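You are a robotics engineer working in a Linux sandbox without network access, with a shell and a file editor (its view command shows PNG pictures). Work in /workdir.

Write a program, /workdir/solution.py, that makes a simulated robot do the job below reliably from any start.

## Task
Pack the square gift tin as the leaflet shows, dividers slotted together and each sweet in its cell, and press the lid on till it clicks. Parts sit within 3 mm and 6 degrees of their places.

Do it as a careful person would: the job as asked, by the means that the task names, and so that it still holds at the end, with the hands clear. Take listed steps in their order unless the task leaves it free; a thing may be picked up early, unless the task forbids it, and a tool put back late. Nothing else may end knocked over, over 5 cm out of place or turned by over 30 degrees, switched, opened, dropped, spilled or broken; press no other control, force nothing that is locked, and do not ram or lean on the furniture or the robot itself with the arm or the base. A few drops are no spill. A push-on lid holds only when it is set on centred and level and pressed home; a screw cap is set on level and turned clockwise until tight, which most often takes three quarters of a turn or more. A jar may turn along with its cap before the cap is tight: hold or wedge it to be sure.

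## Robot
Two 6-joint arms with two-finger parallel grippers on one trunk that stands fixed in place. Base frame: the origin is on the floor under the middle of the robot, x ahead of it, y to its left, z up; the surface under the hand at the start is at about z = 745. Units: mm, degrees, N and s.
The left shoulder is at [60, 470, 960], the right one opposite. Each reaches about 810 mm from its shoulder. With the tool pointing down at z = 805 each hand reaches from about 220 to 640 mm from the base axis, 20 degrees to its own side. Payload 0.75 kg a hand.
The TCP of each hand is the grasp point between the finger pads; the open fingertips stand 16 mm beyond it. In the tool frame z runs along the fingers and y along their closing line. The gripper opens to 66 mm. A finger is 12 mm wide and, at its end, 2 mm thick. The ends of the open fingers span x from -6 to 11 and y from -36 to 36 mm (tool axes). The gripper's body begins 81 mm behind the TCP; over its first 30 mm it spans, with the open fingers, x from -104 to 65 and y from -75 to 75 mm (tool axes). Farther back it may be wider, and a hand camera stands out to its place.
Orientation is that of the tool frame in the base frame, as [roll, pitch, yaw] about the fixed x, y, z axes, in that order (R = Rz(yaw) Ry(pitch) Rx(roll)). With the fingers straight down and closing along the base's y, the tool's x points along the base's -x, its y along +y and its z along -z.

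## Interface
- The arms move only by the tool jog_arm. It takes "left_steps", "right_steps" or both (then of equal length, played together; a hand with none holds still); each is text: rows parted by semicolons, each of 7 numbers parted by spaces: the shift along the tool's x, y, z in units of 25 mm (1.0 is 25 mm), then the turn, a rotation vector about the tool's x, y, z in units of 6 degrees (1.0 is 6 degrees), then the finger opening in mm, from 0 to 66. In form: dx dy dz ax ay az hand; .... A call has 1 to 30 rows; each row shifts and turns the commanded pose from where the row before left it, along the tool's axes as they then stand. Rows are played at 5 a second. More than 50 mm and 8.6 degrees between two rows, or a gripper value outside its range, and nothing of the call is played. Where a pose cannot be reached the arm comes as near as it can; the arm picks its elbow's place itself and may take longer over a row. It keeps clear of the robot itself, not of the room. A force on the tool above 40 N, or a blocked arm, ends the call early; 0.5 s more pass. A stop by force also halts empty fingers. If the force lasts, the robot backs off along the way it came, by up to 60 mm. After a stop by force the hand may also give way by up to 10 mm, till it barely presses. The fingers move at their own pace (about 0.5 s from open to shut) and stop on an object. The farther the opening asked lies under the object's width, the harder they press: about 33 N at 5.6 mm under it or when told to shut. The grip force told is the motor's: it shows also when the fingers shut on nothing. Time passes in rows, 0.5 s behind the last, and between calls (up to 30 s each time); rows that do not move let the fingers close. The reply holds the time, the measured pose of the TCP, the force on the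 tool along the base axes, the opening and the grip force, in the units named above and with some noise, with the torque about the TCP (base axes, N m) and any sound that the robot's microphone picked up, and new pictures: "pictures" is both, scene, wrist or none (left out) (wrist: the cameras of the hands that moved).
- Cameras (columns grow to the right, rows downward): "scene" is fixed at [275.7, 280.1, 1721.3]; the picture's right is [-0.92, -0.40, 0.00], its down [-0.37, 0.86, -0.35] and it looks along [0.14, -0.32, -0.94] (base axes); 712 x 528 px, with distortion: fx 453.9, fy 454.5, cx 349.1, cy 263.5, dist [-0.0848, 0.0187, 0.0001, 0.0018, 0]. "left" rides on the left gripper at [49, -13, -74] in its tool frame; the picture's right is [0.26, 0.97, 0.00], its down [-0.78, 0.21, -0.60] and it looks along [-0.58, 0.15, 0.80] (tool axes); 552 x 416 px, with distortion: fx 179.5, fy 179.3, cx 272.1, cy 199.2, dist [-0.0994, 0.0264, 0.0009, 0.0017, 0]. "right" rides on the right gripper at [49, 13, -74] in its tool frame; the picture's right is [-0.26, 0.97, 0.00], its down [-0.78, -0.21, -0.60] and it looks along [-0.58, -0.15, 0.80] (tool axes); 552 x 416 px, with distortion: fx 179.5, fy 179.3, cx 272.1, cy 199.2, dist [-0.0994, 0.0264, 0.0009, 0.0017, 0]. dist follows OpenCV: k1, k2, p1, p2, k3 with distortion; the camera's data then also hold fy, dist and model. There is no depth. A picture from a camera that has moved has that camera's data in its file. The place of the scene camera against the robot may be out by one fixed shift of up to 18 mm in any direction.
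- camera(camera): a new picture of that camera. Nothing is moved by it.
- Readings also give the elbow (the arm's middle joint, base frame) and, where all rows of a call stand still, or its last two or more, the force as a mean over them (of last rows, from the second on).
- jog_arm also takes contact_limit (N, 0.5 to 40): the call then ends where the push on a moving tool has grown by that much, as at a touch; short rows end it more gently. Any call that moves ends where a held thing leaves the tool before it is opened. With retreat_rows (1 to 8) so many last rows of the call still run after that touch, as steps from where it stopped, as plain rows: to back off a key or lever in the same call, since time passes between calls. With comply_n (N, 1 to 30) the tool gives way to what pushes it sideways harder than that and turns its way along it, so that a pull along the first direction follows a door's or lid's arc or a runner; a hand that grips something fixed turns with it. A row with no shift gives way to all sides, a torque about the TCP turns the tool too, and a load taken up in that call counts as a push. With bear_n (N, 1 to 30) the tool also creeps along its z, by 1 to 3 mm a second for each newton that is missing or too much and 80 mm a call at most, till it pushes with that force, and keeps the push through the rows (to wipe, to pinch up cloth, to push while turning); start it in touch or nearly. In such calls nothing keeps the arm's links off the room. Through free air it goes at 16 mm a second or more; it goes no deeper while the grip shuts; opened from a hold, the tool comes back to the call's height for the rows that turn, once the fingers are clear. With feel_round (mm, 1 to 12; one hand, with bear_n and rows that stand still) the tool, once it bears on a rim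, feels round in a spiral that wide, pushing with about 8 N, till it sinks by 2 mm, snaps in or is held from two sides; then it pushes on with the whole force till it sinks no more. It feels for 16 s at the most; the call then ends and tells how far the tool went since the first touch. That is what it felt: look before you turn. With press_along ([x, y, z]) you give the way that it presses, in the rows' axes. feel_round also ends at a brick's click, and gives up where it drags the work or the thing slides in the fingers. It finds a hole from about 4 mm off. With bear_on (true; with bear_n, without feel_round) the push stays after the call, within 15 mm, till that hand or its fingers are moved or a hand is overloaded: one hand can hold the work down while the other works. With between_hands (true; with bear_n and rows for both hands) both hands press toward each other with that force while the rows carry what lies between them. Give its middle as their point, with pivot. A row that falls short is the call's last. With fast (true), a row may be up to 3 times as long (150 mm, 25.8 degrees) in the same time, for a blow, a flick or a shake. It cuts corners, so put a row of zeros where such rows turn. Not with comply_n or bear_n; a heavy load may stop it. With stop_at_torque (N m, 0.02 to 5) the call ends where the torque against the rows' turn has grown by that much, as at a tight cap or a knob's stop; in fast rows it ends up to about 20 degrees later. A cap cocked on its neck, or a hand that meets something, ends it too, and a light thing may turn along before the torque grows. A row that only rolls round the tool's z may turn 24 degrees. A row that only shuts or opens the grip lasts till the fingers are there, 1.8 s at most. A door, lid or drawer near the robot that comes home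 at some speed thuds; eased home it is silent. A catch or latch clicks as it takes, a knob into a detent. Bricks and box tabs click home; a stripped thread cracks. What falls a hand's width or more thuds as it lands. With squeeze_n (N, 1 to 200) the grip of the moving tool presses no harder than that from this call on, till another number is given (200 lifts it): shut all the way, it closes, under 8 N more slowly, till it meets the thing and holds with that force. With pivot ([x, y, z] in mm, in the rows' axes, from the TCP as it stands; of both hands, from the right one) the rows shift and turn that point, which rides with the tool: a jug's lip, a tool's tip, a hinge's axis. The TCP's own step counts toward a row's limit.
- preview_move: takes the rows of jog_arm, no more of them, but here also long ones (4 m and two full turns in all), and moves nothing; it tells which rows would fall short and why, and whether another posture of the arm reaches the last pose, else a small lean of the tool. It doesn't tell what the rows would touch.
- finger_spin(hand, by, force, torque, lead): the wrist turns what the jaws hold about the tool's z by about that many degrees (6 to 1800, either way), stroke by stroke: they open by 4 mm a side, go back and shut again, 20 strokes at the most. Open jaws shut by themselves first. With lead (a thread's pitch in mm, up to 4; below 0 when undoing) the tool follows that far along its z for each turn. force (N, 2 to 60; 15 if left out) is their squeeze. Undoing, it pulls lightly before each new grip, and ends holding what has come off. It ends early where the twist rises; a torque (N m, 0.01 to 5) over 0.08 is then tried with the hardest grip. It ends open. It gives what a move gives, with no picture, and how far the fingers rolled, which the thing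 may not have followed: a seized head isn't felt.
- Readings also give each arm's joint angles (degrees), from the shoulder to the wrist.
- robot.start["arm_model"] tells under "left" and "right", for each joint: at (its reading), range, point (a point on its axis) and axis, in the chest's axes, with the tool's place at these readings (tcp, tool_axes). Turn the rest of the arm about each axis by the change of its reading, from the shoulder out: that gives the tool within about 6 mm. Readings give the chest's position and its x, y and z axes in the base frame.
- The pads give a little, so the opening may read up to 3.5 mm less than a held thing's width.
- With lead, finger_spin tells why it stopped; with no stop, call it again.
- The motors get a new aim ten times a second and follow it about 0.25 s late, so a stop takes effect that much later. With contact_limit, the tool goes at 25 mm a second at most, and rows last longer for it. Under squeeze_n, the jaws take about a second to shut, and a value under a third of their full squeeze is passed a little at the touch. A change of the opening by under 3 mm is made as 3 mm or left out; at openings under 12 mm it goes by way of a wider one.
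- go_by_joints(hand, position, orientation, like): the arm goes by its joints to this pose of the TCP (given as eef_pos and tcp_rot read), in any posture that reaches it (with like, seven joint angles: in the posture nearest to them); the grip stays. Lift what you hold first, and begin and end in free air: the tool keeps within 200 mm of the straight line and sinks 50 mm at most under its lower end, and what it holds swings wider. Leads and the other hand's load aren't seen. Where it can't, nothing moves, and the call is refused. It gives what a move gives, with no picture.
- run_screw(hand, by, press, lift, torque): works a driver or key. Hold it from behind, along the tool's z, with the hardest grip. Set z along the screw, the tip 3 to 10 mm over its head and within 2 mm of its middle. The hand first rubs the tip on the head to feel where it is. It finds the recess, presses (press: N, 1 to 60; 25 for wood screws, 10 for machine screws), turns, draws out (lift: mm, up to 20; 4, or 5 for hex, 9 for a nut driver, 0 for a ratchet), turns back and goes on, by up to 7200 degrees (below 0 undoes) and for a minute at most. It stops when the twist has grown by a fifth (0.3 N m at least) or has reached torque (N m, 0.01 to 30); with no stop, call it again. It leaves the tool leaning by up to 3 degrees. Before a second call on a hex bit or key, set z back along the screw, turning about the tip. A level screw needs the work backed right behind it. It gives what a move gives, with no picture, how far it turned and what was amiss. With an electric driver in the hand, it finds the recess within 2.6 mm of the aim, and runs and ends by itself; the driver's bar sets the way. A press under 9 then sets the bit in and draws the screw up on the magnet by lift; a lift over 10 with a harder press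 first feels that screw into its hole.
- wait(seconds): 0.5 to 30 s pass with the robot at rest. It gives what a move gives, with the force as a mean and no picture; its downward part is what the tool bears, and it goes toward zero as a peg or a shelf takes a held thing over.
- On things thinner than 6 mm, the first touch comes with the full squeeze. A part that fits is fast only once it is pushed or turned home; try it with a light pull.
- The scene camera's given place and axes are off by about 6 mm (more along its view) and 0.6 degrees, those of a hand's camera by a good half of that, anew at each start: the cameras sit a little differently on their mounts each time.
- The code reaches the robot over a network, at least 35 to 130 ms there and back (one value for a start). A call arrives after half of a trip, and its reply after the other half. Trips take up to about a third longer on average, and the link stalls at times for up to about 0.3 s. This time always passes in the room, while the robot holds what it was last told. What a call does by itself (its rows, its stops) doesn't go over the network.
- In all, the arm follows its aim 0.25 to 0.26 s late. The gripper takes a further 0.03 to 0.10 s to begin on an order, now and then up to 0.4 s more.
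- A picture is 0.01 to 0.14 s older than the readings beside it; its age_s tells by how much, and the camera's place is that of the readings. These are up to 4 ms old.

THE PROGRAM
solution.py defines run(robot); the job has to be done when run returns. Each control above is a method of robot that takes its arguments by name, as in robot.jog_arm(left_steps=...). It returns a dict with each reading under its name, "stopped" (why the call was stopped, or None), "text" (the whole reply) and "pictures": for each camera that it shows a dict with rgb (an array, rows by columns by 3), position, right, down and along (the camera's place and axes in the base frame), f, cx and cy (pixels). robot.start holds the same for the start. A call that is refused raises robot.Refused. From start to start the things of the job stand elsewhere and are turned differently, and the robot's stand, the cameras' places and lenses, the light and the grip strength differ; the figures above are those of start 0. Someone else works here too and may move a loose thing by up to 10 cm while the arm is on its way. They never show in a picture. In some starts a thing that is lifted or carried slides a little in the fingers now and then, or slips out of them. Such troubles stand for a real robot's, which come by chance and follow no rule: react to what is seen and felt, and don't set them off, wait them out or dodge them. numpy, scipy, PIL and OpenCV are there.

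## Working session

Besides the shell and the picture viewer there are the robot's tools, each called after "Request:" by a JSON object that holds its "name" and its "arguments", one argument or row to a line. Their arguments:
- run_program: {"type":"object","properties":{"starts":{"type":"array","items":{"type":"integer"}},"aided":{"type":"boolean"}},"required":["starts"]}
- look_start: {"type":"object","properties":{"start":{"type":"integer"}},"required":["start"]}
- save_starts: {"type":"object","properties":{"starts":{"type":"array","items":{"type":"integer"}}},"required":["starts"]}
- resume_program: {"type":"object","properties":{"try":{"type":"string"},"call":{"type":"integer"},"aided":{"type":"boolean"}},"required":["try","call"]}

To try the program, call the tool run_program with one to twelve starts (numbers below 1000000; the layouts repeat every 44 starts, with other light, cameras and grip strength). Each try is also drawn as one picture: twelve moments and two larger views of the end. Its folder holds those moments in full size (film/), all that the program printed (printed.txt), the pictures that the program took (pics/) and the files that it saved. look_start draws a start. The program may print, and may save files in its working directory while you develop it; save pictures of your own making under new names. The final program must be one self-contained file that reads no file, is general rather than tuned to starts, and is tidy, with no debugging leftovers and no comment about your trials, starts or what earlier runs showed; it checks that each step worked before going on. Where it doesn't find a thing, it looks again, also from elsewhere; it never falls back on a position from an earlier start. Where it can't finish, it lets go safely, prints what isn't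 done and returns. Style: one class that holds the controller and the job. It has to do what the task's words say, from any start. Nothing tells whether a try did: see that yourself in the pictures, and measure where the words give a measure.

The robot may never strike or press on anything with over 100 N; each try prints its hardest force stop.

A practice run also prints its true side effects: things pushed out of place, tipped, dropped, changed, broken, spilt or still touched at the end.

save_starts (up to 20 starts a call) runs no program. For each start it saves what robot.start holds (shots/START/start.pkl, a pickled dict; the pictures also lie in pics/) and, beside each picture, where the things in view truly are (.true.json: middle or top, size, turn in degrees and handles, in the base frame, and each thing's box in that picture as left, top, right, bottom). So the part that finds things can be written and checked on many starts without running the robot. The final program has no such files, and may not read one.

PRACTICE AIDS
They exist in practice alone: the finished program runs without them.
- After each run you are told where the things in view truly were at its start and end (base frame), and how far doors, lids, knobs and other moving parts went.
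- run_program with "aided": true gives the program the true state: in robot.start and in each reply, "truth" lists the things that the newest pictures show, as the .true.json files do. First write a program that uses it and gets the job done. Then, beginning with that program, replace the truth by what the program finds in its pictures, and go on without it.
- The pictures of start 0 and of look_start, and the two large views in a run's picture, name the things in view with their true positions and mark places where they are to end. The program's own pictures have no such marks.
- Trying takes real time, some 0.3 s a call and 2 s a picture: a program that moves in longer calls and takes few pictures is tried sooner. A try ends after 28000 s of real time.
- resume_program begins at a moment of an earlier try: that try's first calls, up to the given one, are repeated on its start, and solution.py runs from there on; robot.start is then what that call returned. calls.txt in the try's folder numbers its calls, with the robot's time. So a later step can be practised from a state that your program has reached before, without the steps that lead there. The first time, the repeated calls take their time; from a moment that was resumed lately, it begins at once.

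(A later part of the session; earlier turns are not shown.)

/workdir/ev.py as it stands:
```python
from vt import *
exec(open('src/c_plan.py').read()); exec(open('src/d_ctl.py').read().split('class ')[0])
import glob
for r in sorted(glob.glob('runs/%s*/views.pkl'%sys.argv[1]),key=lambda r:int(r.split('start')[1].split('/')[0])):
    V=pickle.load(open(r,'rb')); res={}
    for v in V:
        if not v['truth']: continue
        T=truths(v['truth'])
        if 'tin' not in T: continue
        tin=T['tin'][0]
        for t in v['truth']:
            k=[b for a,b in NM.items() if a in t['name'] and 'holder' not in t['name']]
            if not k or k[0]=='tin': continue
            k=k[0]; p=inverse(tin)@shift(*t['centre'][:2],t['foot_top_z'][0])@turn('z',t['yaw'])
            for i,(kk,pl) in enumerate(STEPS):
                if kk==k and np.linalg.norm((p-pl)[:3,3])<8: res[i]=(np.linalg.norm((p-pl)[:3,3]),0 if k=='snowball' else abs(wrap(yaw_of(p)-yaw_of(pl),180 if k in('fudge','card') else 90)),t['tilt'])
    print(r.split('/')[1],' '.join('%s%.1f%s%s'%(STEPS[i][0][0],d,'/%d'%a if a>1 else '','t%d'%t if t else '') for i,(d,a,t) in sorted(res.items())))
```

Request:
{"name": "run_program", "arguments": {
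  "starts": [3,8,19,12,13,14,16,17,21,22,23,24],
  "aided": true
}}

```text
start 3: the program ran to its end; ended at 1236 s after 733 calls; force stops 0; side effects: none; picture: runs/022_start3/film.png
truly, at the start (base frame, mm): square gift tin middle [491.0, 98.0, 772.0], turned 36.0 degrees; card divider middle [335.0, 415.0, 767.0], turned -119.0 degrees; card divider middle [370.0, 396.0, 767.0], turned -119.0 degrees; card divider middle [405.0, 376.0, 767.0], turned -119.0 degrees; card divider middle [440.0, 357.0, 767.0], turned -119.0 degrees; pecan fudge square middle [373.0, -200.0, 762.0], turned -79.0 degrees; pecan fudge square middle [463.0, -267.0, 762.0], turned -72.0 degrees; pecan fudge square middle [495.0, -160.0, 762.0], turned -65.0 degrees; pecan fudge square middle [532.0, -274.0, 762.0], turned -79.0 degrees; snowball cookie middle [392.0, -257.0, 765.0], turned -72.0 degrees; snowball cookie middle [443.0, -206.0, 765.0], turned -65.0 degrees; snowball cookie middle [514.0, -217.0, 765.0], turned -79.0 degrees; snowball cookie middle [584.0, -228.0, 765.0], turned -72.0 degrees; blondie square middle [410.0, -314.0, 758.0], turned -65.0 degrees; blondie square middle [565.0, -167.0, 758.0], turned -79.0 degrees; square tin lid middle [656.0, 379.0, 767.0], turned 165.0 degrees
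truly, at the end (base frame, mm): square gift tin middle [323.0, -8.0, 772.0], turned -1.0 degrees; square tin lid middle [323.0, -8.0, 808.0], turned 89.0 degrees; divider holder middle [386.0, 387.0, 753.0], turned -119.0 degrees; green gumdrop middle [362.0, 606.0, 770.0], turned -90.0 degrees; lollipop middle [482.0, 612.0, 781.0], turned -90.0 degrees; red gumdrop middle [422.0, 606.0, 770.0], turned -90.0 degrees; yellow gumdrop middle [392.0, 654.0, 770.0], turned -90.0 degrees; lollipop middle [547.0, 612.0, 781.0], turned -90.0 degrees; candy board middle [462.0, 630.0, 754.0], turned -90.0 degrees; oblong serving dish middle [483.0, -227.0, 750.0], turned -72.0 degrees; peppermint stick middle [514.0, 655.0, 768.0], turned -90.0 degrees; green tree cookie middle [402.0, 750.0, 788.0], turned -90.0 degrees; green tree cookie middle [452.0, 750.0, 788.0], turned -90.0 degrees; white tree cookie middle [502.0, 750.0, 796.0], turned -90.0 degrees; short slotted holder middle [477.0, 750.0, 753.0], turned -90.0 degrees; white tree cookie middle [552.0, 750.0, 796.0], turned -90.0 degrees
#356 the fudge is not where it was
#674 the tin is not where it was
The tin is packed and its lid has clicked.
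calls 733 sim 1236 real 1218

start 8: the program ran to its end; ended at 1229 s after 699 calls; force stops 0; side effects: none; picture: runs/022_start8/film.png
truly, at the start (base frame, mm): square gift tin middle [504.0, 65.0, 772.0], turned -84.0 degrees; card divider middle [306.0, 340.0, 767.0], turned -101.0 degrees; card divider middle [345.0, 333.0, 767.0], turned -101.0 degrees; card divider middle [384.0, 325.0, 767.0], turned -101.0 degrees; card divider middle [424.0, 318.0, 767.0], turned -101.0 degrees; pecan fudge square middle [402.0, -165.0, 762.0], turned -106.0 degrees; pecan fudge square middle [451.0, -266.0, 762.0], turned -99.0 degrees; pecan fudge square middle [528.0, -184.0, 762.0], turned -92.0 degrees; pecan fudge square middle [510.0, -303.0, 762.0], turned -106.0 degrees; snowball cookie middle [393.0, -225.0, 765.0], turned -99.0 degrees; snowball cookie middle [461.0, -202.0, 765.0], turned -92.0 degrees; snowball cookie middle [519.0, -244.0, 765.0], turned -106.0 degrees; snowball cookie middle [578.0, -285.0, 765.0], turned -99.0 degrees; blondie square middle [384.0, -284.0, 758.0], turned -92.0 degrees; blondie square middle [587.0, -221.0, 758.0], turned -106.0 degrees; square tin lid middle [645.0, 407.0, 767.0], turned -90.0 degrees
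truly, at the end (base frame, mm): square gift tin middle [334.0, 1.0, 772.0], turned -89.0 degrees; square tin lid middle [334.0, 1.0, 808.0], turned -179.0 degrees; divider holder middle [363.0, 329.0, 753.0], turned -101.0 degrees; green gumdrop middle [362.0, 606.0, 770.0], turned -90.0 degrees; lollipop middle [482.0, 612.0, 781.0], turned -90.0 degrees; red gumdrop middle [422.0, 606.0, 770.0], turned -90.0 degrees; yellow gumdrop middle [392.0, 654.0, 770.0], turned -90.0 degrees; lollipop middle [547.0, 612.0, 781.0], turned -90.0 degrees; candy board middle [462.0, 630.0, 754.0], turned -90.0 degrees; oblong serving dish middle [488.0, -239.0, 750.0], turned -99.0 degrees; peppermint stick middle [514.0, 655.0, 768.0], turned -90.0 degrees; green tree cookie middle [402.0, 750.0, 788.0], turned -90.0 degrees; green tree cookie middle [452.0, 750.0, 788.0], turned -90.0 degrees; white tree cookie middle [502.0, 750.0, 796.0], turned -90.0 degrees; short slotted holder middle [477.0, 750.0, 753.0], turned -90.0 degrees; white tree cookie middle [552.0, 750.0, 796.0], turned -90.0 degrees
#285 the blondie is not where it was
#400 the fudge is not where it was
The tin is packed and its lid has clicked.
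calls 699 sim 1229 real 1171

start 19: the program ran to its end; ended at 1532 s after 830 calls; force stops 0; side effects: none; picture: runs/022_start19/film.png
truly, at the start (base frame, mm): 
truly, at the end (base frame, mm): square gift tin middle [304.0, 83.0, 772.0], turned -90.0 degrees; square tin lid middle [304.0, 83.0, 808.0], turned -90.0 degrees; divider holder middle [359.0, 412.0, 753.0], turned -74.0 degrees; green gumdrop middle [362.0, 656.0, 770.0], turned -90.0 degrees; lollipop middle [482.0, 662.0, 781.0], turned -90.0 degrees; red gumdrop middle [422.0, 656.0, 770.0], turned -90.0 degrees; lollipop middle [547.0, 662.0, 781.0], turned -90.0 degrees; yellow gumdrop middle [392.0, 704.0, 770.0], turned -90.0 degrees; candy board middle [462.0, 680.0, 754.0], turned -90.0 degrees; oblong serving dish middle [444.0, -166.0, 750.0], turned -88.0 degrees; peppermint stick middle [514.0, 705.0, 768.0], turned -90.0 degrees; green tree cookie middle [452.0, 800.0, 788.0], turned -90.0 degrees
#62 the tin is not where it was
The tin is packed and its lid has clicked.
calls 830 sim 1532 real 1506

start 12: the program ran to its end; ended at 541 s after 226 calls; force stops 0; side effects: none; picture: runs/022_start12/film.png
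truly, at the start (base frame, mm): square gift tin middle [526.0, 68.0, 772.0], turned -143.0 degrees; card divider middle [403.0, 377.0, 767.0], turned -88.0 degrees; card divider middle [443.0, 379.0, 767.0], turned -88.0 degrees; card divider middle [483.0, 380.0, 767.0], turned -88.0 degrees; card divider middle [523.0, 382.0, 767.0], turned -88.0 degrees; pecan fudge square middle [430.0, -149.0, 762.0], turned -102.0 degrees; pecan fudge square middle [486.0, -246.0, 762.0], turned -95.0 degrees; pecan fudge square middle [558.0, -160.0, 762.0], turned -88.0 degrees; pecan fudge square middle [548.0, -280.0, 762.0], turned -102.0 degrees; snowball cookie middle [425.0, -209.0, 765.0], turned -95.0 degrees; snowball cookie middle [492.0, -182.0, 765.0], turned -88.0 degrees; snowball cookie middle [553.0, -220.0, 765.0], turned -102.0 degrees; snowball cookie middle [614.0, -257.0, 765.0], turned -95.0 degrees; blondie square middle [420.0, -269.0, 758.0], turned -88.0 degrees; blondie square middle [619.0, -193.0, 758.0], turned -102.0 degrees; square tin lid middle [707.0, 372.0, 767.0], turned 78.0 degrees
truly, at the end (base frame, mm): square gift tin middle [441.0, -10.0, 772.0], turned 177.0 degrees; card divider middle [402.0, 377.0, 767.0], turned -88.0 degrees; card divider middle [443.0, 379.0, 767.0], turned -88.0 degrees; card divider middle [483.0, 380.0, 767.0], turned -88.0 degrees; card divider middle [523.0, 382.0, 767.0], turned -88.0 degrees; pecan fudge square middle [430.0, -149.0, 762.0], turned -102.0 degrees; pecan fudge square middle [486.0, -246.0, 762.0], turned -95.0 degrees; pecan fudge square middle [558.0, -160.0, 762.0], turned -88.0 degrees; pecan fudge square middle [548.0, -280.0, 762.0], turned -102.0 degrees; snowball cookie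 middle [425.0, -209.0, 765.0], turned -95.0 degrees; snowball cookie middle [492.0, -182.0, 765.0], turned -88.0 degrees; snowball cookie middle [553.0, -220.0, 765.0], turned -102.0 degrees; snowball cookie middle [614.0, -257.0, 765.0], turned -95.0 degrees; blondie square middle [420.0, -269.0, 758.0], turned -88.0 degrees; blondie square middle [619.0, -193.0, 758.0], turned -102.0 degrees; square tin lid middle [707.0, 372.0, 767.0], turned 78.0 degrees
#146 the tin is not where it was
#169 the tin is not where it was
#178 the tin is not where it was
#187 the tin is not where it was
#196 the tin is not where it was
#205 the tin is not where it was
Not done: card, card, card, card, blondie, blondie, fudge, fudge, fudge, fudge, snowball, snowball, snowball, snowball, lid (the tin is not where it was).
calls 226 sim 541 real 661

start 13: the program ran to its end; ended at 672 s after 294 calls; force stops 0; side effects: none; picture: runs/022_start13/film.png
truly, at the start (base frame, mm): square gift tin middle [405.0, 129.0, 772.0], turned -32.0 degrees; card divider middle [287.0, 413.0, 767.0], turned -96.0 degrees; card divider middle [327.0, 409.0, 767.0], turned -96.0 degrees; card divider middle [366.0, 405.0, 767.0], turned -96.0 degrees; card divider middle [406.0, 400.0, 767.0], turned -96.0 degrees; pecan fudge square middle [380.0, -76.0, 762.0], turned -120.0 degrees; pecan fudge square middle [404.0, -185.0, 762.0], turned -113.0 degrees; pecan fudge square middle [498.0, -125.0, 762.0], turned -106.0 degrees; pecan fudge square middle [452.0, -236.0, 762.0], turned -120.0 degrees; snowball cookie middle [357.0, -131.0, 765.0], turned -113.0 degrees; snowball cookie middle [428.0, -126.0, 765.0], turned -106.0 degrees; snowball cookie middle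 [475.0, -180.0, 765.0], turned -120.0 degrees; snowball cookie middle [522.0, -234.0, 765.0], turned -113.0 degrees; blondie square middle [334.0, -186.0, 758.0], turned -106.0 degrees; blondie square middle [546.0, -175.0, 758.0], turned -120.0 degrees; square tin lid middle [564.0, 390.0, 767.0], turned -83.0 degrees
truly, at the end (base frame, mm): square gift tin middle [326.0, 101.0, 772.0], turned 1.0 degrees; card divider middle [287.0, 413.0, 767.0], turned -96.0 degrees; card divider middle [326.0, 131.0, 763.0], turned 1.0 degrees; card divider middle [366.0, 405.0, 767.0], turned -96.0 degrees; card divider middle [406.0, 400.0, 767.0], turned -96.0 degrees; pecan fudge square middle [380.0, -76.0, 762.0], turned -120.0 degrees; pecan fudge square middle [404.0, -185.0, 762.0], turned -113.0 degrees; pecan fudge square middle [498.0, -125.0, 762.0], turned -106.0 degrees; pecan fudge square middle [452.0, -236.0, 762.0], turned -120.0 degrees; snowball cookie middle [357.0, -131.0, 765.0], turned -113.0 degrees; snowball cookie middle [428.0, -126.0, 765.0], turned -106.0 degrees; snowball cookie middle [475.0, -180.0, 765.0], turned -120.0 degrees; snowball cookie middle [522.0, -234.0, 765.0], turned -113.0 degrees; blondie square middle [334.0, -186.0, 758.0], turned -106.0 degrees; blondie square middle [546.0, -175.0, 758.0], turned -120.0 degrees; square tin lid middle [564.0, 390.0, 767.0], turned -83.0 degrees
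#153 no fitting card is within reach
#177 no fitting card is within reach
#200 no fitting card is within reach
#223 no fitting card is within reach
#246 no fitting card is within reach
#269 no fitting card is within reach
Not done: card, card, card, blondie, blondie, fudge, fudge, fudge, fudge, snowball, snowball, snowball, snowball, lid (no fitting card is within reach).
calls 294 sim 671 real 697

start 14: the program ran to its end; ended at 1687 s after 1010 calls; force stops 0; side effects: none; picture: runs/022_start14/film.png
truly, at the start (base frame, mm): square gift tin middle [487.0, 45.0, 772.0], turned 17.0 degrees; card divider middle [297.0, 326.0, 767.0], turned -109.0 degrees; card divider middle [335.0, 313.0, 767.0], turned -109.0 degrees; card divider middle [373.0, 300.0, 767.0], turned -109.0 degrees; card divider middle [411.0, 287.0, 767.0], turned -109.0 degrees; pecan fudge square middle [372.0, -170.0, 762.0], turned -113.0 degrees; pecan fudge square middle [409.0, -276.0, 762.0], turned -106.0 degrees; pecan fudge square middle [495.0, -204.0, 762.0], turned -99.0 degrees; pecan fudge square middle [463.0, -320.0, 762.0], turned -113.0 degrees; snowball cookie middle [356.0, -228.0, 765.0], turned -106.0 degrees; snowball cookie middle [426.0, -214.0, 765.0], turned -99.0 degrees; snowball cookie middle [479.0, -262.0, 765.0], turned -113.0 degrees; snowball cookie middle [532.0, -310.0, 765.0], turned -106.0 degrees; blondie square middle [340.0, -285.0, 758.0], turned -99.0 degrees; blondie square middle [549.0, -248.0, 758.0], turned -113.0 degrees; square tin lid middle [592.0, 370.0, 767.0], turned 21.0 degrees
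truly, at the end (base frame, mm): square gift tin middle [313.0, 8.0, 772.0], turned 1.0 degrees; square tin lid middle [313.0, 8.0, 808.0], turned 1.0 degrees; lollipop middle [432.0, 562.0, 781.0], turned -90.0 degrees; red gumdrop middle [372.0, 556.0, 770.0], turned -90.0 degrees; green gumdrop middle [312.0, 556.0, 770.0], turned -90.0 degrees; lollipop middle [497.0, 562.0, 781.0], turned -90.0 degrees; divider holder middle [353.0, 306.0, 753.0], turned -109.0 degrees; yellow gumdrop middle [342.0, 604.0, 770.0], turned -90.0 degrees; candy board middle [412.0, 580.0, 754.0], turned -90.0 degrees; oblong serving dish middle [456.0, -278.0, 750.0], turned -99.0 degrees; peppermint stick middle [464.0, 605.0, 768.0], turned -90.0 degrees; green tree cookie middle [402.0, 700.0, 788.0], turned -90.0 degrees; white tree cookie middle [452.0, 700.0, 796.0], turned -90.0 degrees; short slotted holder middle [427.0, 700.0, 753.0], turned -90.0 degrees; white tree cookie middle [502.0, 700.0, 796.0], turned -90.0 degrees
#169 the divider has not gone home
#232 the divider has not gone home
#299 the divider has not gone home
#357 the divider has not gone home
#535 the blondie is not where it was
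#609 the fudge is not where it was
The tin is packed and its lid has clicked.
calls 1010 sim 1687 real 1763

start 16: the program ran to its end; ended at 1264 s after 744 calls; force stops 0; side effects: none; picture: runs/022_start16/film.png
truly, at the start (base frame, mm): square gift tin middle [422.0, -1.0, 772.0], turned -98.0 degrees; card divider middle [280.0, 244.0, 767.0], turned -76.0 degrees; card divider middle [319.0, 254.0, 767.0], turned -76.0 degrees; card divider middle [358.0, 264.0, 767.0], turned -76.0 degrees; card divider middle [396.0, 274.0, 767.0], turned -76.0 degrees; pecan fudge square middle [313.0, -236.0, 762.0], turned -87.0 degrees; pecan fudge square middle [391.0, -316.0, 762.0], turned -80.0 degrees; pecan fudge square middle [439.0, -214.0, 762.0], turned -73.0 degrees; pecan fudge square middle [459.0, -332.0, 762.0], turned -87.0 degrees; snowball cookie middle [323.0, -295.0, 765.0], turned -80.0 degrees; snowball cookie middle [381.0, -253.0, 765.0], turned -73.0 degrees; snowball cookie middle [449.0, -273.0, 765.0], turned -87.0 degrees; snowball cookie middle [518.0, -294.0, 765.0], turned -80.0 degrees; blondie square middle [333.0, -354.0, 758.0], turned -73.0 degrees; blondie square middle [507.0, -231.0, 758.0], turned -87.0 degrees; square tin lid middle [597.0, 381.0, 767.0], turned 98.0 degrees
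truly, at the end (base frame, mm): square gift tin middle [326.0, -22.0, 772.0], turned -92.0 degrees; square tin lid middle [326.0, -22.0, 808.0], turned 88.0 degrees; lollipop middle [432.0, 562.0, 781.0], turned -90.0 degrees; red gumdrop middle [372.0, 556.0, 770.0], turned -90.0 degrees; green gumdrop middle [312.0, 556.0, 770.0], turned -90.0 degrees; lollipop middle [497.0, 562.0, 781.0], turned -90.0 degrees; yellow gumdrop middle [342.0, 604.0, 770.0], turned -90.0 degrees; candy board middle [412.0, 580.0, 754.0], turned -90.0 degrees; divider holder middle [338.0, 259.0, 753.0], turned -76.0 degrees; oblong serving dish middle [418.0, -279.0, 750.0], turned -80.0 degrees; peppermint stick middle [464.0, 605.0, 768.0], turned -90.0 degrees; green tree cookie middle [352.0, 700.0, 788.0], turned -90.0 degrees; green tree cookie middle [402.0, 700.0, 788.0], turned -90.0 degrees; white tree cookie middle [452.0, 700.0, 796.0], turned -90.0 degrees; white tree cookie middle [502.0, 700.0, 796.0], turned -90.0 degrees; short slotted holder middle [427.0, 700.0, 753.0], turned -90.0 degrees
#195 the card does not show in the fingers
#219 the card does not show in the fingers
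#333 the divider hangs on the rim
The tin is packed and its lid has clicked.
calls 744 sim 1264 real 1342

start 17: the program ran to its end; ended at 813 s after 466 calls; force stops 0; side effects: none; picture: runs/022_start17/film.png
truly, at the start (base frame, mm): square gift tin middle [439.0, 81.0, 772.0], turned 30.0 degrees; card divider middle [302.0, 368.0, 767.0], turned -101.0 degrees; card divider middle [341.0, 360.0, 767.0], turned -101.0 degrees; card divider middle [380.0, 352.0, 767.0], turned -101.0 degrees; card divider middle [419.0, 344.0, 767.0], turned -101.0 degrees; pecan fudge square middle [377.0, -125.0, 762.0], turned -117.0 degrees; pecan fudge square middle [405.0, -234.0, 762.0], turned -110.0 degrees; pecan fudge square middle [497.0, -170.0, 762.0], turned -103.0 degrees; pecan fudge square middle [455.0, -282.0, 762.0], turned -117.0 degrees; snowball cookie middle [356.0, -181.0, 765.0], turned -110.0 degrees; snowball cookie middle [427.0, -174.0, 765.0], turned -103.0 degrees; snowball cookie middle [476.0, -226.0, 765.0], turned -117.0 degrees; snowball cookie middle [525.0, -279.0, 765.0], turned -110.0 degrees; blondie square middle [335.0, -238.0, 758.0], turned -103.0 degrees; blondie square middle [547.0, -219.0, 758.0], turned -117.0 degrees; square tin lid middle [609.0, 346.0, 767.0], turned -101.0 degrees
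truly, at the end (base frame, mm): square gift tin middle [332.0, 54.0, 772.0], turned 1.0 degrees; card divider middle [334.0, 24.0, 763.0], turned 1.0 degrees; card divider middle [332.0, 84.0, 763.0], turned 1.0 degrees; card divider middle [303.0, 53.0, 763.0], turned -89.0 degrees; card divider middle [363.0, 54.0, 763.0], turned -89.0 degrees; pecan fudge square middle [377.0, -125.0, 762.0], turned -117.0 degrees; pecan fudge square middle [405.0, -234.0, 762.0], turned -110.0 degrees; pecan fudge square middle [497.0, -170.0, 762.0], turned -103.0 degrees; pecan fudge square middle [455.0, -282.0, 762.0], turned -117.0 degrees; snowball cookie middle [356.0, -181.0, 765.0], turned -110.0 degrees; snowball cookie middle [427.0, -174.0, 765.0], turned -103.0 degrees; snowball cookie middle [476.0, -226.0, 765.0], turned -118.0 degrees; snowball cookie middle [525.0, -279.0, 765.0], turned -110.0 degrees; blondie square middle [335.0, -238.0, 758.0], turned -103.0 degrees; blondie square middle [440.0, -208.0, 765.0], turned -120.0 degrees; square tin lid middle [609.0, 346.0, 767.0], turned -101.0 degrees
#273 the right arm stopped: stopped in row 8 (right hand): the held thing left the tool
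#306 the blondie is not where it was
#340 the blondie is not where it was
#368 the blondie is not where it was
#402 the blondie is not where it was
#430 the blondie is not where it was
Not done: blondie, blondie, fudge, fudge, fudge, fudge, snowball, snowball, snowball, snowball, lid (the blondie is not where it was).
calls 466 sim 812 real 835

start 21: the program ran to its end; ended at 1690 s after 1015 calls; force stops 0; side effects: none; picture: runs/022_start21/film.png
truly, at the start (base frame, mm): square gift tin middle [529.0, 118.0, 772.0], turned -169.0 degrees; card divider middle [352.0, 418.0, 767.0], turned -83.0 degrees; card divider middle [392.0, 423.0, 767.0], turned -83.0 degrees; card divider middle [431.0, 428.0, 767.0], turned -83.0 degrees; card divider middle [471.0, 433.0, 767.0], turned -83.0 degrees; pecan fudge square middle [413.0, -165.0, 762.0], turned -75.0 degrees; pecan fudge square middle [508.0, -226.0, 762.0], turned -68.0 degrees; pecan fudge square middle [532.0, -117.0, 762.0], turned -61.0 degrees; pecan fudge square middle [577.0, -228.0, 762.0], turned -75.0 degrees; snowball cookie middle [436.0, -221.0, 765.0], turned -68.0 degrees; snowball cookie middle [483.0, -167.0, 765.0], turned -61.0 degrees; snowball cookie middle [555.0, -172.0, 765.0], turned -75.0 degrees; snowball cookie middle [626.0, -177.0, 765.0], turned -68.0 degrees; blondie square middle [459.0, -276.0, 758.0], turned -61.0 degrees; blondie square middle [602.0, -118.0, 758.0], turned -75.0 degrees; square tin lid middle [615.0, 394.0, 767.0], turned -87.0 degrees
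truly, at the end (base frame, mm): square gift tin middle [387.0, 42.0, 772.0], turned 178.0 degrees; square tin lid middle [387.0, 42.0, 808.0], turned -92.0 degrees; divider holder middle [410.0, 425.0, 753.0], turned -83.0 degrees; green gumdrop middle [412.0, 656.0, 770.0], turned -90.0 degrees; red gumdrop middle [472.0, 656.0, 770.0], turned -90.0 degrees; lollipop middle [532.0, 662.0, 781.0], turned -90.0 degrees; yellow gumdrop middle [442.0, 704.0, 770.0], turned -90.0 degrees; oblong serving dish middle [536.0, -206.0, 750.0], turned -71.0 degrees; candy board middle [512.0, 680.0, 754.0], turned -90.0 degrees; lollipop middle [597.0, 662.0, 781.0], turned -90.0 degrees; peppermint stick middle [564.0, 705.0, 768.0], turned -90.0 degrees
#161 the divider has not gone home
#219 the divider has not gone home
#417 the blondie is not where it was
#506 the fudge is not where it was
#879 the left arm stopped: stopped in row 7 (left hand): the held thing left the tool
#975 the left arm stopped: stopped in row 6 (left hand): the held thing left the tool
The tin is packed and its lid has clicked.
calls 1015 sim 1690 real 1731

start 22: the program ran to its end; ended at 1466 s after 814 calls; force stops 0; side effects: none; picture: runs/022_start22/film.png
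truly, at the start (base frame, mm): square gift tin middle [518.0, -16.0, 772.0], turned -5.0 degrees; card divider middle [284.0, 259.0, 767.0], turned -96.0 degrees; card divider middle [324.0, 255.0, 767.0], turned -96.0 degrees; card divider middle [364.0, 251.0, 767.0], turned -96.0 degrees; card divider middle [404.0, 247.0, 767.0], turned -96.0 degrees; pecan fudge square middle [421.0, -192.0, 762.0], turned -105.0 degrees; pecan fudge square middle [471.0, -292.0, 762.0], turned -98.0 degrees; pecan fudge square middle [548.0, -211.0, 762.0], turned -91.0 degrees; pecan fudge square middle [531.0, -329.0, 762.0], turned -105.0 degrees; snowball cookie middle [413.0, -252.0, 765.0], turned -98.0 degrees; snowball cookie middle [481.0, -229.0, 765.0], turned -91.0 degrees; snowball cookie middle [539.0, -270.0, 765.0], turned -105.0 degrees; snowball cookie middle [598.0, -311.0, 765.0], turned -98.0 degrees; blondie square middle [404.0, -311.0, 758.0], turned -91.0 degrees; blondie square middle [607.0, -247.0, 758.0], turned -105.0 degrees; square tin lid middle [558.0, 235.0, 767.0], turned -87.0 degrees
truly, at the end (base frame, mm): square gift tin middle [329.0, -10.0, 772.0], turned 1.0 degrees; square tin lid middle [329.0, -10.0, 808.0], turned -89.0 degrees; green gumdrop middle [362.0, 506.0, 770.0], turned -90.0 degrees; lollipop middle [482.0, 512.0, 781.0], turned -90.0 degrees; red gumdrop middle [422.0, 506.0, 770.0], turned -90.0 degrees; yellow gumdrop middle [392.0, 554.0, 770.0], turned -90.0 degrees; lollipop middle [547.0, 512.0, 781.0], turned -90.0 degrees; candy board middle [462.0, 530.0, 754.0], turned -90.0 degrees; divider holder middle [344.0, 253.0, 753.0], turned -96.0 degrees; peppermint stick middle [514.0, 555.0, 768.0],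 turned -90.0 degrees; green tree cookie middle [402.0, 650.0, 788.0], turned -90.0 degrees; green tree cookie middle [452.0, 650.0, 788.0], turned -90.0 degrees; oblong serving dish middle [508.0, -265.0, 750.0], turned -98.0 degrees; white tree cookie middle [502.0, 650.0, 796.0], turned -90.0 degrees; short slotted holder middle [477.0, 650.0, 753.0], turned -90.0 degrees; white tree cookie middle [552.0, 650.0, 796.0], turned -90.0 degrees
#324 the fudge is not where it was
#472 the tin is not where it was
#660 the lid does not go over the rim
#685 the lid does not go over the rim
#709 the lid does not go over the rim
#734 the lid does not go over the rim
#759 the lid does not go over the rim
#785 the lid does not go over the rim
The tin is packed and its lid has clicked.
calls 814 sim 1466 real 1653

start 23: the program ran to its end; ended at 1440 s after 749 calls; force stops 0; side effects: none; picture: runs/022_start23/film.png
truly, at the start (base frame, mm): square gift tin middle [472.0, -8.0, 772.0], turned -101.0 degrees; card divider middle [312.0, 241.0, 767.0], turned -98.0 degrees; card divider middle [351.0, 235.0, 767.0], turned -98.0 degrees; card divider middle [391.0, 230.0, 767.0], turned -98.0 degrees; card divider middle [431.0, 225.0, 767.0], turned -98.0 degrees; pecan fudge square middle [411.0, -180.0, 762.0], turned -107.0 degrees; pecan fudge square middle [457.0, -282.0, 762.0], turned -100.0 degrees; pecan fudge square middle [537.0, -203.0, 762.0], turned -93.0 degrees; pecan fudge square middle [515.0, -321.0, 762.0], turned -107.0 degrees; snowball cookie middle [400.0, -239.0, 765.0], turned -100.0 degrees; snowball cookie middle [469.0, -219.0, 765.0], turned -93.0 degrees; snowball cookie middle [526.0, -262.0, 765.0],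 turned -107.0 degrees; snowball cookie middle [583.0, -305.0, 765.0], turned -100.0 degrees; blondie square middle [389.0, -298.0, 758.0], turned -93.0 degrees; blondie square middle [595.0, -242.0, 758.0], turned -107.0 degrees; square tin lid middle [570.0, 216.0, 767.0], turned -88.0 degrees
truly, at the end (base frame, mm): square gift tin middle [338.0, -25.0, 772.0], turned -90.0 degrees; square tin lid middle [338.0, -25.0, 808.0], turned -90.0 degrees; green gumdrop middle [362.0, 506.0, 770.0], turned -90.0 degrees; lollipop middle [482.0, 512.0, 781.0], turned -90.0 degrees; red gumdrop middle [422.0, 506.0, 770.0], turned -90.0 degrees; yellow gumdrop middle [392.0, 554.0, 770.0], turned -90.0 degrees; lollipop middle [547.0, 512.0, 781.0], turned -90.0 degrees; candy board middle [462.0, 530.0, 754.0], turned -90.0 degrees; peppermint stick middle [514.0, 555.0, 768.0], turned -90.0 degrees; divider holder middle [370.0, 233.0, 753.0], turned -97.0 degrees; green tree cookie middle [402.0, 650.0, 788.0], turned -90.0 degrees; green tree cookie middle [452.0, 650.0, 788.0], turned -90.0 degrees; oblong serving dish middle [495.0, -256.0, 750.0], turned -100.0 degrees; white tree cookie middle [502.0, 650.0, 796.0], turned -90.0 degrees; short slotted holder middle [477.0, 650.0, 753.0], turned -90.0 degrees; white tree cookie middle [552.0, 650.0, 796.0], turned -90.0 degrees
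#48 the right camera cannot measure the tin
#96 the right camera cannot measure the tin
#415 the blondie is not where it was
The tin is packed and its lid has clicked.
calls 749 sim 1440 real 1472

start 24: the program ran to its end; ended at 1182 s after 659 calls; force stops 0; side effects: none; picture: runs/022_start24/film.png
truly, at the start (base frame, mm): square gift tin middle [474.0, 64.0, 772.0], turned 40.0 degrees; card divider middle [349.0, 304.0, 767.0], turned -90.0 degrees; card divider middle [389.0, 304.0, 767.0], turned -90.0 degrees; card divider middle [429.0, 304.0, 767.0], turned -90.0 degrees; card divider middle [469.0, 304.0, 767.0], turned -90.0 degrees; pecan fudge square middle [425.0, -203.0, 762.0], turned -95.0 degrees; pecan fudge square middle [492.0, -293.0, 762.0], turned -88.0 degrees; pecan fudge square middle [552.0, -198.0, 762.0], turned -81.0 degrees; pecan fudge square middle [558.0, -318.0, 762.0], turned -95.0 degrees; snowball cookie middle [427.0, -263.0, 765.0], turned -88.0 degrees; snowball cookie middle [490.0, -229.0, 765.0], turned -81.0 degrees; snowball cookie middle [555.0, -258.0, 765.0], turned -95.0 degrees; snowball cookie middle [620.0, -287.0, 765.0], turned -88.0 degrees; blondie square middle [430.0, -323.0, 758.0], turned -81.0 degrees; blondie square middle [618.0, -223.0, 758.0], turned -95.0 degrees; square tin lid middle [632.0, 328.0, 767.0], turned 81.0 degrees
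truly, at the end (base frame, mm): square gift tin middle [373.0, 9.0, 772.0], turned 1.0 degrees; square tin lid middle [373.0, 9.0, 808.0], turned 1.0 degrees; green gumdrop middle [412.0, 556.0, 770.0], turned -90.0 degrees; divider holder middle [408.0, 304.0, 753.0], turned -90.0 degrees; red gumdrop middle [472.0, 556.0, 770.0], turned -90.0 degrees; lollipop middle [532.0, 562.0, 781.0], turned -90.0 degrees; yellow gumdrop middle [442.0, 604.0, 770.0], turned -90.0 degrees; candy board middle [512.0, 580.0, 754.0], turned -90.0 degrees; lollipop middle [597.0, 562.0, 781.0], turned -90.0 degrees; oblong serving dish middle [523.0, -259.0, 750.0], turned -88.0 degrees; peppermint stick middle [564.0, 605.0, 768.0], turned -90.0 degrees; green tree cookie middle [452.0, 700.0, 788.0], turned -90.0 degrees; green tree cookie middle [502.0, 700.0, 788.0], turned -90.0 degrees; white tree cookie middle [552.0, 700.0, 796.0], turned -90.0 degrees; short slotted holder middle [527.0, 700.0, 753.0], turned -90.0 degrees; white tree cookie middle [602.0, 700.0, 796.0], turned -90.0 degrees
The tin is packed and its lid has clicked.
calls 659 sim 1182 real 1137
```

```bash
cd /workdir && python ev.py 022; echo; grep -E "fit tin|TROUBLE|calibrated|PICK|follow" runs/022_start12/log.txt | sed -E 's/  +/ /g' | sed -n 22,52p | cut -c1-150
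```

```text
022_start3 c1.0 c1.0 c0.0/2t179 c1.0/2t178 b1.4 b0.0 f1.0/2 f1.4 f0.0 f1.0 s1.4 s1.0 s1.4 s1.0 l1.8
022_start8 c1.5 c0.5 c1.1t180 c1.1t178 b1.4 b1.4/2 f0.1 f1.0 f2.2 f1.4 s0.0 s1.0 s1.0 s1.0 l1.5
022_start12 
022_start13 c0.5
022_start14 c0.5 c0.5 c0.5t180 c0.5t180 b1.4 b1.0 f2.2/2 f2.2 f1.3 f1.3 s1.0 s1.0 s1.0 s0.0 l1.8
022_start16 c0.1 c1.0 c0.1t180 c1.0t179 b1.0 b1.0 f1.3 f1.1 f1.5 f1.3/2 s1.0 s1.0 s1.5 s1.5 l1.8
022_start17 c0.5 c1.5 c1.1t180 c1.1t180
022_start19 c1.0 c0.0 c1.0t180 c1.0t180 b1.0 b1.4/2 f1.4 f1.4 f2.2/2 f1.0 s0.0 s2.0 s1.0 s1.0 l1.8
022_start21 c1.1 c0.5 c1.1t180 c0.5t179 b2.2 b2.0/3 f0.1 f2.2/2 f3.1 f1.0/1 s1.4 s1.0 s2.2 s0.0 l1.5
022_start22 c0.5 c0.5 c0.5t180 c0.5t180 b0.0 b1.0 f0.9 f1.0 f1.4 f2.2 s0.0 s1.4 s0.0 s1.0 l1.8
022_start23 c1.0 c0.0 c0.0t179 c1.0t176 b1.0 b1.0 f1.0 f1.0 f1.4 f1.4 s0.0 s1.0 s1.4 s0.0 l2.1
022_start24 c0.5 c0.5 c1.1t180 c0.5t178 b0.0 b0.0 f2.2 f2.0 f0.9 f0.9 s1.4 s1.4 s1.0 s1.0 l1.8

 fit tin [24] at [383.9 33.6 744.9] 2.5 d [ 1.9 0.5 -0.1 0. -0. -0.5] n 199 0.91
 fit tin [25] at [384.3 31.9 744.7] 2.9 d [ 0.3 -1.7 -0.3 0.1 -0.8 0.3] n 199 0.98
 fit tin [26] at [383.7 32.9 744.5] 2.6 d [-0.2 0.2 -0.5 -0.1 -0.1 0. ] n 195 0.97
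 fit tin [27] at [384.7 32.9 745.4] 2.5 d [ 0.7 -0. 0.4 -0.6 -0.1 -0.1] n 174 0.94
 fit tin [28] at [384.7 34.2 744.7] 2.6 d [ 0.3 0.8 -0.3 -0. -0.2 0. ] n 156 0.99
 calibrated ('right', 5) guides 42.9 [384.7 33.68 745. ] 2.6
 fit tin [29] at [390.7 42.1 768.8] 2.5 d [ 6.3 8.1 23.8 1.1 -0.3 -0.2] n 117 0.53
 fit tin [29] at [416.7 12.9 745.7] 1.1 d [-1.3 0.9 0.7 -0.2 0.4 1.1] n 206 0.91
 fit tin [30] at [405.2 13.9 743.4] 1.4 d [-11.6 1.3 -1.6 -0.6 1.2 0.2] n 213 0.96
 fit tin [31] at [412.8 9.2 749.7] 0.5 d [-4.1 -3.5 4.7 -0.9 1.4 -0.7] n 167 0.94
 fit tin [32] at [416. 10.3 748.8] 0.7 d [-0.8 -2.5 3.8 -1.8 -0.2 -0.5] n 186 1.00
 fit tin [33] at [417.8 17.4 745.5] 1.1 d [ 1.1 4.6 0.5 0.6 -0.7 -0.1] n 186 0.99
 fit tin [34] at [413.9 16.6 746. ] 0.8 d [-2. 2.4 1. 0.9 0.5 -0. ] n 183 0.99
 fit tin [35] at [413.6 16.3 745.2] 1.3 d [-0.8 0.6 0.2 0.1 0.4 0.5] n 211 1.00
 fit tin [36] at [412.6 10.4 746.7] -0.0 d [-2.4 -3.5 1.7 -0.5 1. -0.6] n 180 0.88
 fit tin [37] at [414.1 9.5 746.6] -0.1 d [ 2. -1.2 1.6 -1. 0.2 0. ] n 133 0.94
 calibrated ('left', 5) guides 45.6 [412.64 10.76 745. ] -0.3
 PICK left card [400. 381.] [ 0. 30.] cost 1.8 lean 0 roll 0 0 yaw -88 turn -180 notch 0.56
 fit tin [44, 45] at [412.2 12.7 744.2] -0.2 d [-0.5 1.9 -0.8 0. 0.1 0.1] n 114 0.44
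TROUBLE the tin is not where it was
 fit tin [46] at [386. 33.6 745.7] 2.4 d [-26.8 22.7 0.7 0. -0.4 2.6] n 242 0.98
 PICK right tin [386. 34.] [386. 34.] cost 1.4 lean 0 roll 0 0 yaw 2 turn 0 notch 0.00
 fit tin [47] at [386.5 33.6 744.6] 2.3 d [ 0.9 -0. -0.4 -0.1 -0. -0.1] n 94 1.00
 fit tin [48] at [386.6 33.2 744.6] 2.4 d [ 0. -0.4 -0.4 -0.1 -0.1 0.1] n 83 1.00
 fit tin [49, 50] at [410.8 12. 745.4] 0.3 d [-2.3 0.8 0.4 0.1 -0.3 0.3] n 171 0.59
TROUBLE the tin is not where it was
 fit tin [51] at [409.9 12.3 745.9] 0.3 d [-3.2 1.1 0.9 -0.1 -0.2 0.3] n 209 0.99
 fit tin [52, 53] at [411. 12.1 745.2] 0.3 d [ 1.2 -0.2 0.2 0.1 -0.2 -0.1] n 164 0.57
TROUBLE the tin is not where it was
 fit tin [54] at [409.9 12. 745.6] 0.2 d [ 0.2 -0.4 0.6 -0. -0.2 -0.1] n 205 0.99
 fit tin [55, 56] at [411.2 12. 745.4] 0.2 d [ 1.4 -0. 0.4 0.1 -0.2 -0. ] n 181 0.62
```

```bash
cd /workdir && grep -E "fit (tin|fing)|TROUBLE|calibrated|PICK|learn|drew" runs/022_start12/log.txt | sed -E 's/  +/ /g' | sed -n 1,62p | cut -c1-150
```

```text
 fit tin [0] at [515.4 76.5 760.3] 36.0 d [-0.4 2.1 15.3 0.8 1.1 0. ] n 227 0.95
 fit fingers [1] at [ 459.9 -287.7 1000. ] -155.9 d [-3.2 0.8 2.5 -0.2 -0. 0. ] n 44 0.96
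 learn right True stay 0 +1.5 [0. 0. 0. 0. 0. 0.] [-1.46 -0.86 -3.65 -0.01 -0.06 -0.09]
 fit tin [2] at [523.5 65.3 737.2] 40.6 d [ -1. -12.9 -7.8 -4.2 -2.1 4.5] n 244 0.96
 learn right True stay 0 +3.2 [-0.02 -0.27 0. 3.2 2.25 1.92] [-1.34 -0.91 -3.67 -0.04 -0.12 -0.09]
 fit tin [3] at [501. 72.6 742.5] 38.5 d [-7.6 3. -2.5 0.1 1.3 0.4] n 213 0.98
 learn right True stay 0 +6.5 [ 0.01 -0.19 0.1 1.82 1.33 4.01] [-0.64 -1.67 -3.75 -0.54 -0.52 -0.2 ]
 fit tin [4] at [515.1 71.6 743.5] 36.7 d [-2.6 -2. -1.5 -0.1 0. -0.1] n 184 0.86
 learn right True stay 0 +8.4 [-0. -0.07 -0.25 1.75 1.5 3.74] [-0.63 -1.91 -3.37 -0.65 -0.54 -0.21]
 fit tin [5] at [517.5 77.4 744.6] 37.3 d [ 2.8 1.6 -0.4 0.4 -0.4 0.3] n 193 0.87
 learn right True stay 0 +10.9 [ 0. -0.5 0.51 1.65 1.12 3.81] [-0.65 -1.83 -3.56 -0.64 -0.5 -0.17]
 fit tin [6] at [510.7 82.7 744.9] 36.9 d [ 1.8 10.7 -0.1 0.1 -0.4 -0.1] n 163 0.99
 learn right True stay 1 +5.6 [ 0. -0.41 0.38 1.68 1.21 3.72] [-0.56 -1.69 -3.7 -0.58 -0.53 -0.17]
 calibrated ('right', 5) guides 37.5 [510.03 82.45 745. ] 37.0
 fit fingers [10] at [453.5 292.6 999.5] 155.8 d [ 3.9 -2.6 0.8 0.1 0.1 0.1] n 46 1.00
 learn left True stay 1 +1.8 [-0. -0. -0. -0. 0. 0.] [ 1.42 3.91 1.99 -0.06 0.03 -0. ]
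 fit tin [11] at [487. 85.9 751.3] 37.7 d [-16.3 16.6 6.3 -0.4 1.7 0.7] n 126 0.61
 fit tin [11] at [486.6 96.8 743.1] 37.2 d [ 0.2 0.8 -1.9 -2.1 -0. -1.8] n 194 0.89
 learn left True stay 1 +18.8 [-0.09 0.18 -0.71 -0.61 3.89 -0.71] [ 1.15 3.68 1.95 -0.21 0.19 0.05]
 fit tin [12] at [479.3 102.7 745.5] 38.2 d [ -0.5 -10.1 0.5 0.5 3.8 -2.5] n 217 0.96
 learn left True stay 2 +34.1 [-0.11 0.45 -0.56 0.87 1.86 -0.28] [-0.87 4.14 2.03 0.13 1.41 0.61]
 fit tin [13] at [494.9 106.6 746.2] 38.3 d [-3. -6. 1.2 -1.9 0.9 -0.8] n 182 0.99
 learn left False stay 2 +0.0 [-0.11 0.45 -0.56 0.87 1.86 -0.28] [-0.87 4.14 2.03 0.13 1.41 0.61]
 fit tin [14] at [494.1 110.6 744.5] 38.8 d [-1.1 -2.4 -0.5 -0.8 -0.6 -0.3] n 178 0.95
 learn left True stay 2 +14.1 [-0.11 0.52 -0.74 0.71 2.15 -0.1 ] [-0.39 4.27 1.84 0.18 1.13 0.49]
 fit tin [15] at [482.4 105.4 746.9] 37.5 d [-10.9 1.5 1.9 0.9 2.8 -1.1] n 226 0.97
 learn left False stay 2 +0.0 [-0.11 0.52 -0.74 0.71 2.15 -0.1 ] [-0.39 4.27 1.84 0.18 1.13 0.49]
 fit tin [16] at [488.7 117.6 745.3] 38.8 d [ 1.6 7.2 0.3 1.3 -0.6 0.2] n 224 1.00
 fit tin [17] at [493.4 113.5 745.7] 39.8 d [ 1.6 -4.9 0.7 0.3 0.3 1. ] n 185 1.00
 learn left True stay 2 +37.8 [-0.12 0.61 -0.75 0.86 1.83 0.09] [-0.03 4.37 1.37 0.17 0.89 0.38]
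 fit tin [18] at [489.8 105.5 746.2] 37.5 d [-6.2 -2.4 1.2 -0.3 2. -1.1] n 148 1.00
 learn left False stay 2 +0.0 [-0.12 0.61 -0.75 0.86 1.83 0.09] [-0.03 4.37 1.37 0.17 0.89 0.38]
 calibrated ('left', 5) guides 32.6 [493.14 111.23 745. ] 38.6
 PICK left tin [493. 111.] [493. 111.] cost 1.2 lean 0 roll 0 0 yaw 39 turn 0 notch 0.00
 fit tin [22] at [491.6 110.2 745. ] 38.3 d [-1.9 0.2 -0. 0. 0. -0.3] n 58 0.79
 fit tin [23] at [492.1 109.7 745. ] 38.2 d [ 0.1 -0.7 -0. 0. -0. -0.1] n 41 0.72
 drew tin [493.14 111.23] 38.6 -> [413.14 11.23] 0.0 edge 338.43763071665353
 fit tin [24] at [415.1 24.2 743.9] -0.5 d [ 2. 13. -1.1 5. -1.8 -0.4] n 51 0.24
 fit tin [24] at [383.9 33.6 744.9] 2.5 d [ 1.9 0.5 -0.1 0. -0. -0.5] n 199 0.91
 learn right True stay 3 +0.1 [ 2.88 -0.46 0.46 1.65 1.14 3.88] [-0.55 -1.77 -3.42 -0.63 -0.53 -0.16]
 fit tin [25] at [384.3 31.9 744.7] 2.9 d [ 0.3 -1.7 -0.3 0.1 -0.8 0.3] n 199 0.98
 learn right True stay 3 +17.0 [ 2.84 -0.42 0.42 1.69 1.15 3.76] [-0.42 -1.64 -3.75 -0.58 -0.57 -0.13]
 fit tin [26] at [383.7 32.9 744.5] 2.6 d [-0.2 0.2 -0.5 -0.1 -0.1 0. ] n 195 0.97
 learn right True stay 3 +2.9 [ 2.83 -0.37 0.35 1.69 1.18 3.74] [-0.36 -1.62 -3.83 -0.58 -0.58 -0.12]
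 fit tin [27] at [384.7 32.9 745.4] 2.5 d [ 0.7 -0. 0.4 -0.6 -0.1 -0.1] n 174 0.94
 learn right True stay 3 +12.9 [ 2.82 -0.33 0.26 1.7 1.22 3.71] [-0.35 -1.59 -3.62 -0.53 -0.59 -0.13]
 fit tin [28] at [384.7 34.2 744.7] 2.6 d [ 0.3 0.8 -0.3 -0. -0.2 0. ] n 156 0.99
 learn right True stay 3 +4.4 [ 2.81 -0.27 0.16 1.7 1.27 3.69] [-0.39 -1.58 -3.77 -0.52 -0.58 -0.14]
 calibrated ('right', 5) guides 42.9 [384.7 33.68 745. ] 2.6
 fit tin [29] at [390.7 42.1 768.8] 2.5 d [ 6.3 8.1 23.8 1.1 -0.3 -0.2] n 117 0.53
 fit tin [29] at [416.7 12.9 745.7] 1.1 d [-1.3 0.9 0.7 -0.2 0.4 1.1] n 206 0.91
 learn left True stay 4 +6.6 [-0.15 0.61 -0.76 0.9 1.83 0.1 ] [-0.1 4.39 1.52 0.21 0.93 0.4 ]
 fit tin [30] at [405.2 13.9 743.4] 1.4 d [-11.6 1.3 -1.6 -0.6 1.2 0.2] n 213 0.96
 learn left False stay 4 +0.0 [-0.15 0.61 -0.76 0.9 1.83 0.1 ] [-0.1 4.39 1.52 0.21 0.93 0.4 ]
 fit tin [31] at [412.8 9.2 749.7] 0.5 d [-4.1 -3.5 4.7 -0.9 1.4 -0.7] n 167 0.94
 learn left False stay 4 +0.0 [-0.15 0.61 -0.76 0.9 1.83 0.1 ] [-0.1 4.39 1.52 0.21 0.93 0.4 ]
 fit tin [32] at [416. 10.3 748.8] 0.7 d [-0.8 -2.5 3.8 -1.8 -0.2 -0.5] n 186 1.00
 learn left False stay 4 +0.0 [-0.15 0.61 -0.76 0.9 1.83 0.1 ] [-0.1 4.39 1.52 0.21 0.93 0.4 ]
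 fit tin [33] at [417.8 17.4 745.5] 1.1 d [ 1.1 4.6 0.5 0.6 -0.7 -0.1] n 186 0.99
 learn left True stay 4 +44.6 [-0.17 0.47 -0.47 0.79 1.57 0.42] [0.25 4.32 1.55 0.12 0.66 0.23]
 fit tin [34] at [413.9 16.6 746. ] 0.8 d [-2. 2.4 1. 0.9 0.5 -0. ] n 183 0.99
 fit tin [35] at [413.6 16.3 745.2] 1.3 d [-0.8 0.6 0.2 0.1 0.4 0.5] n 211 1.00
```

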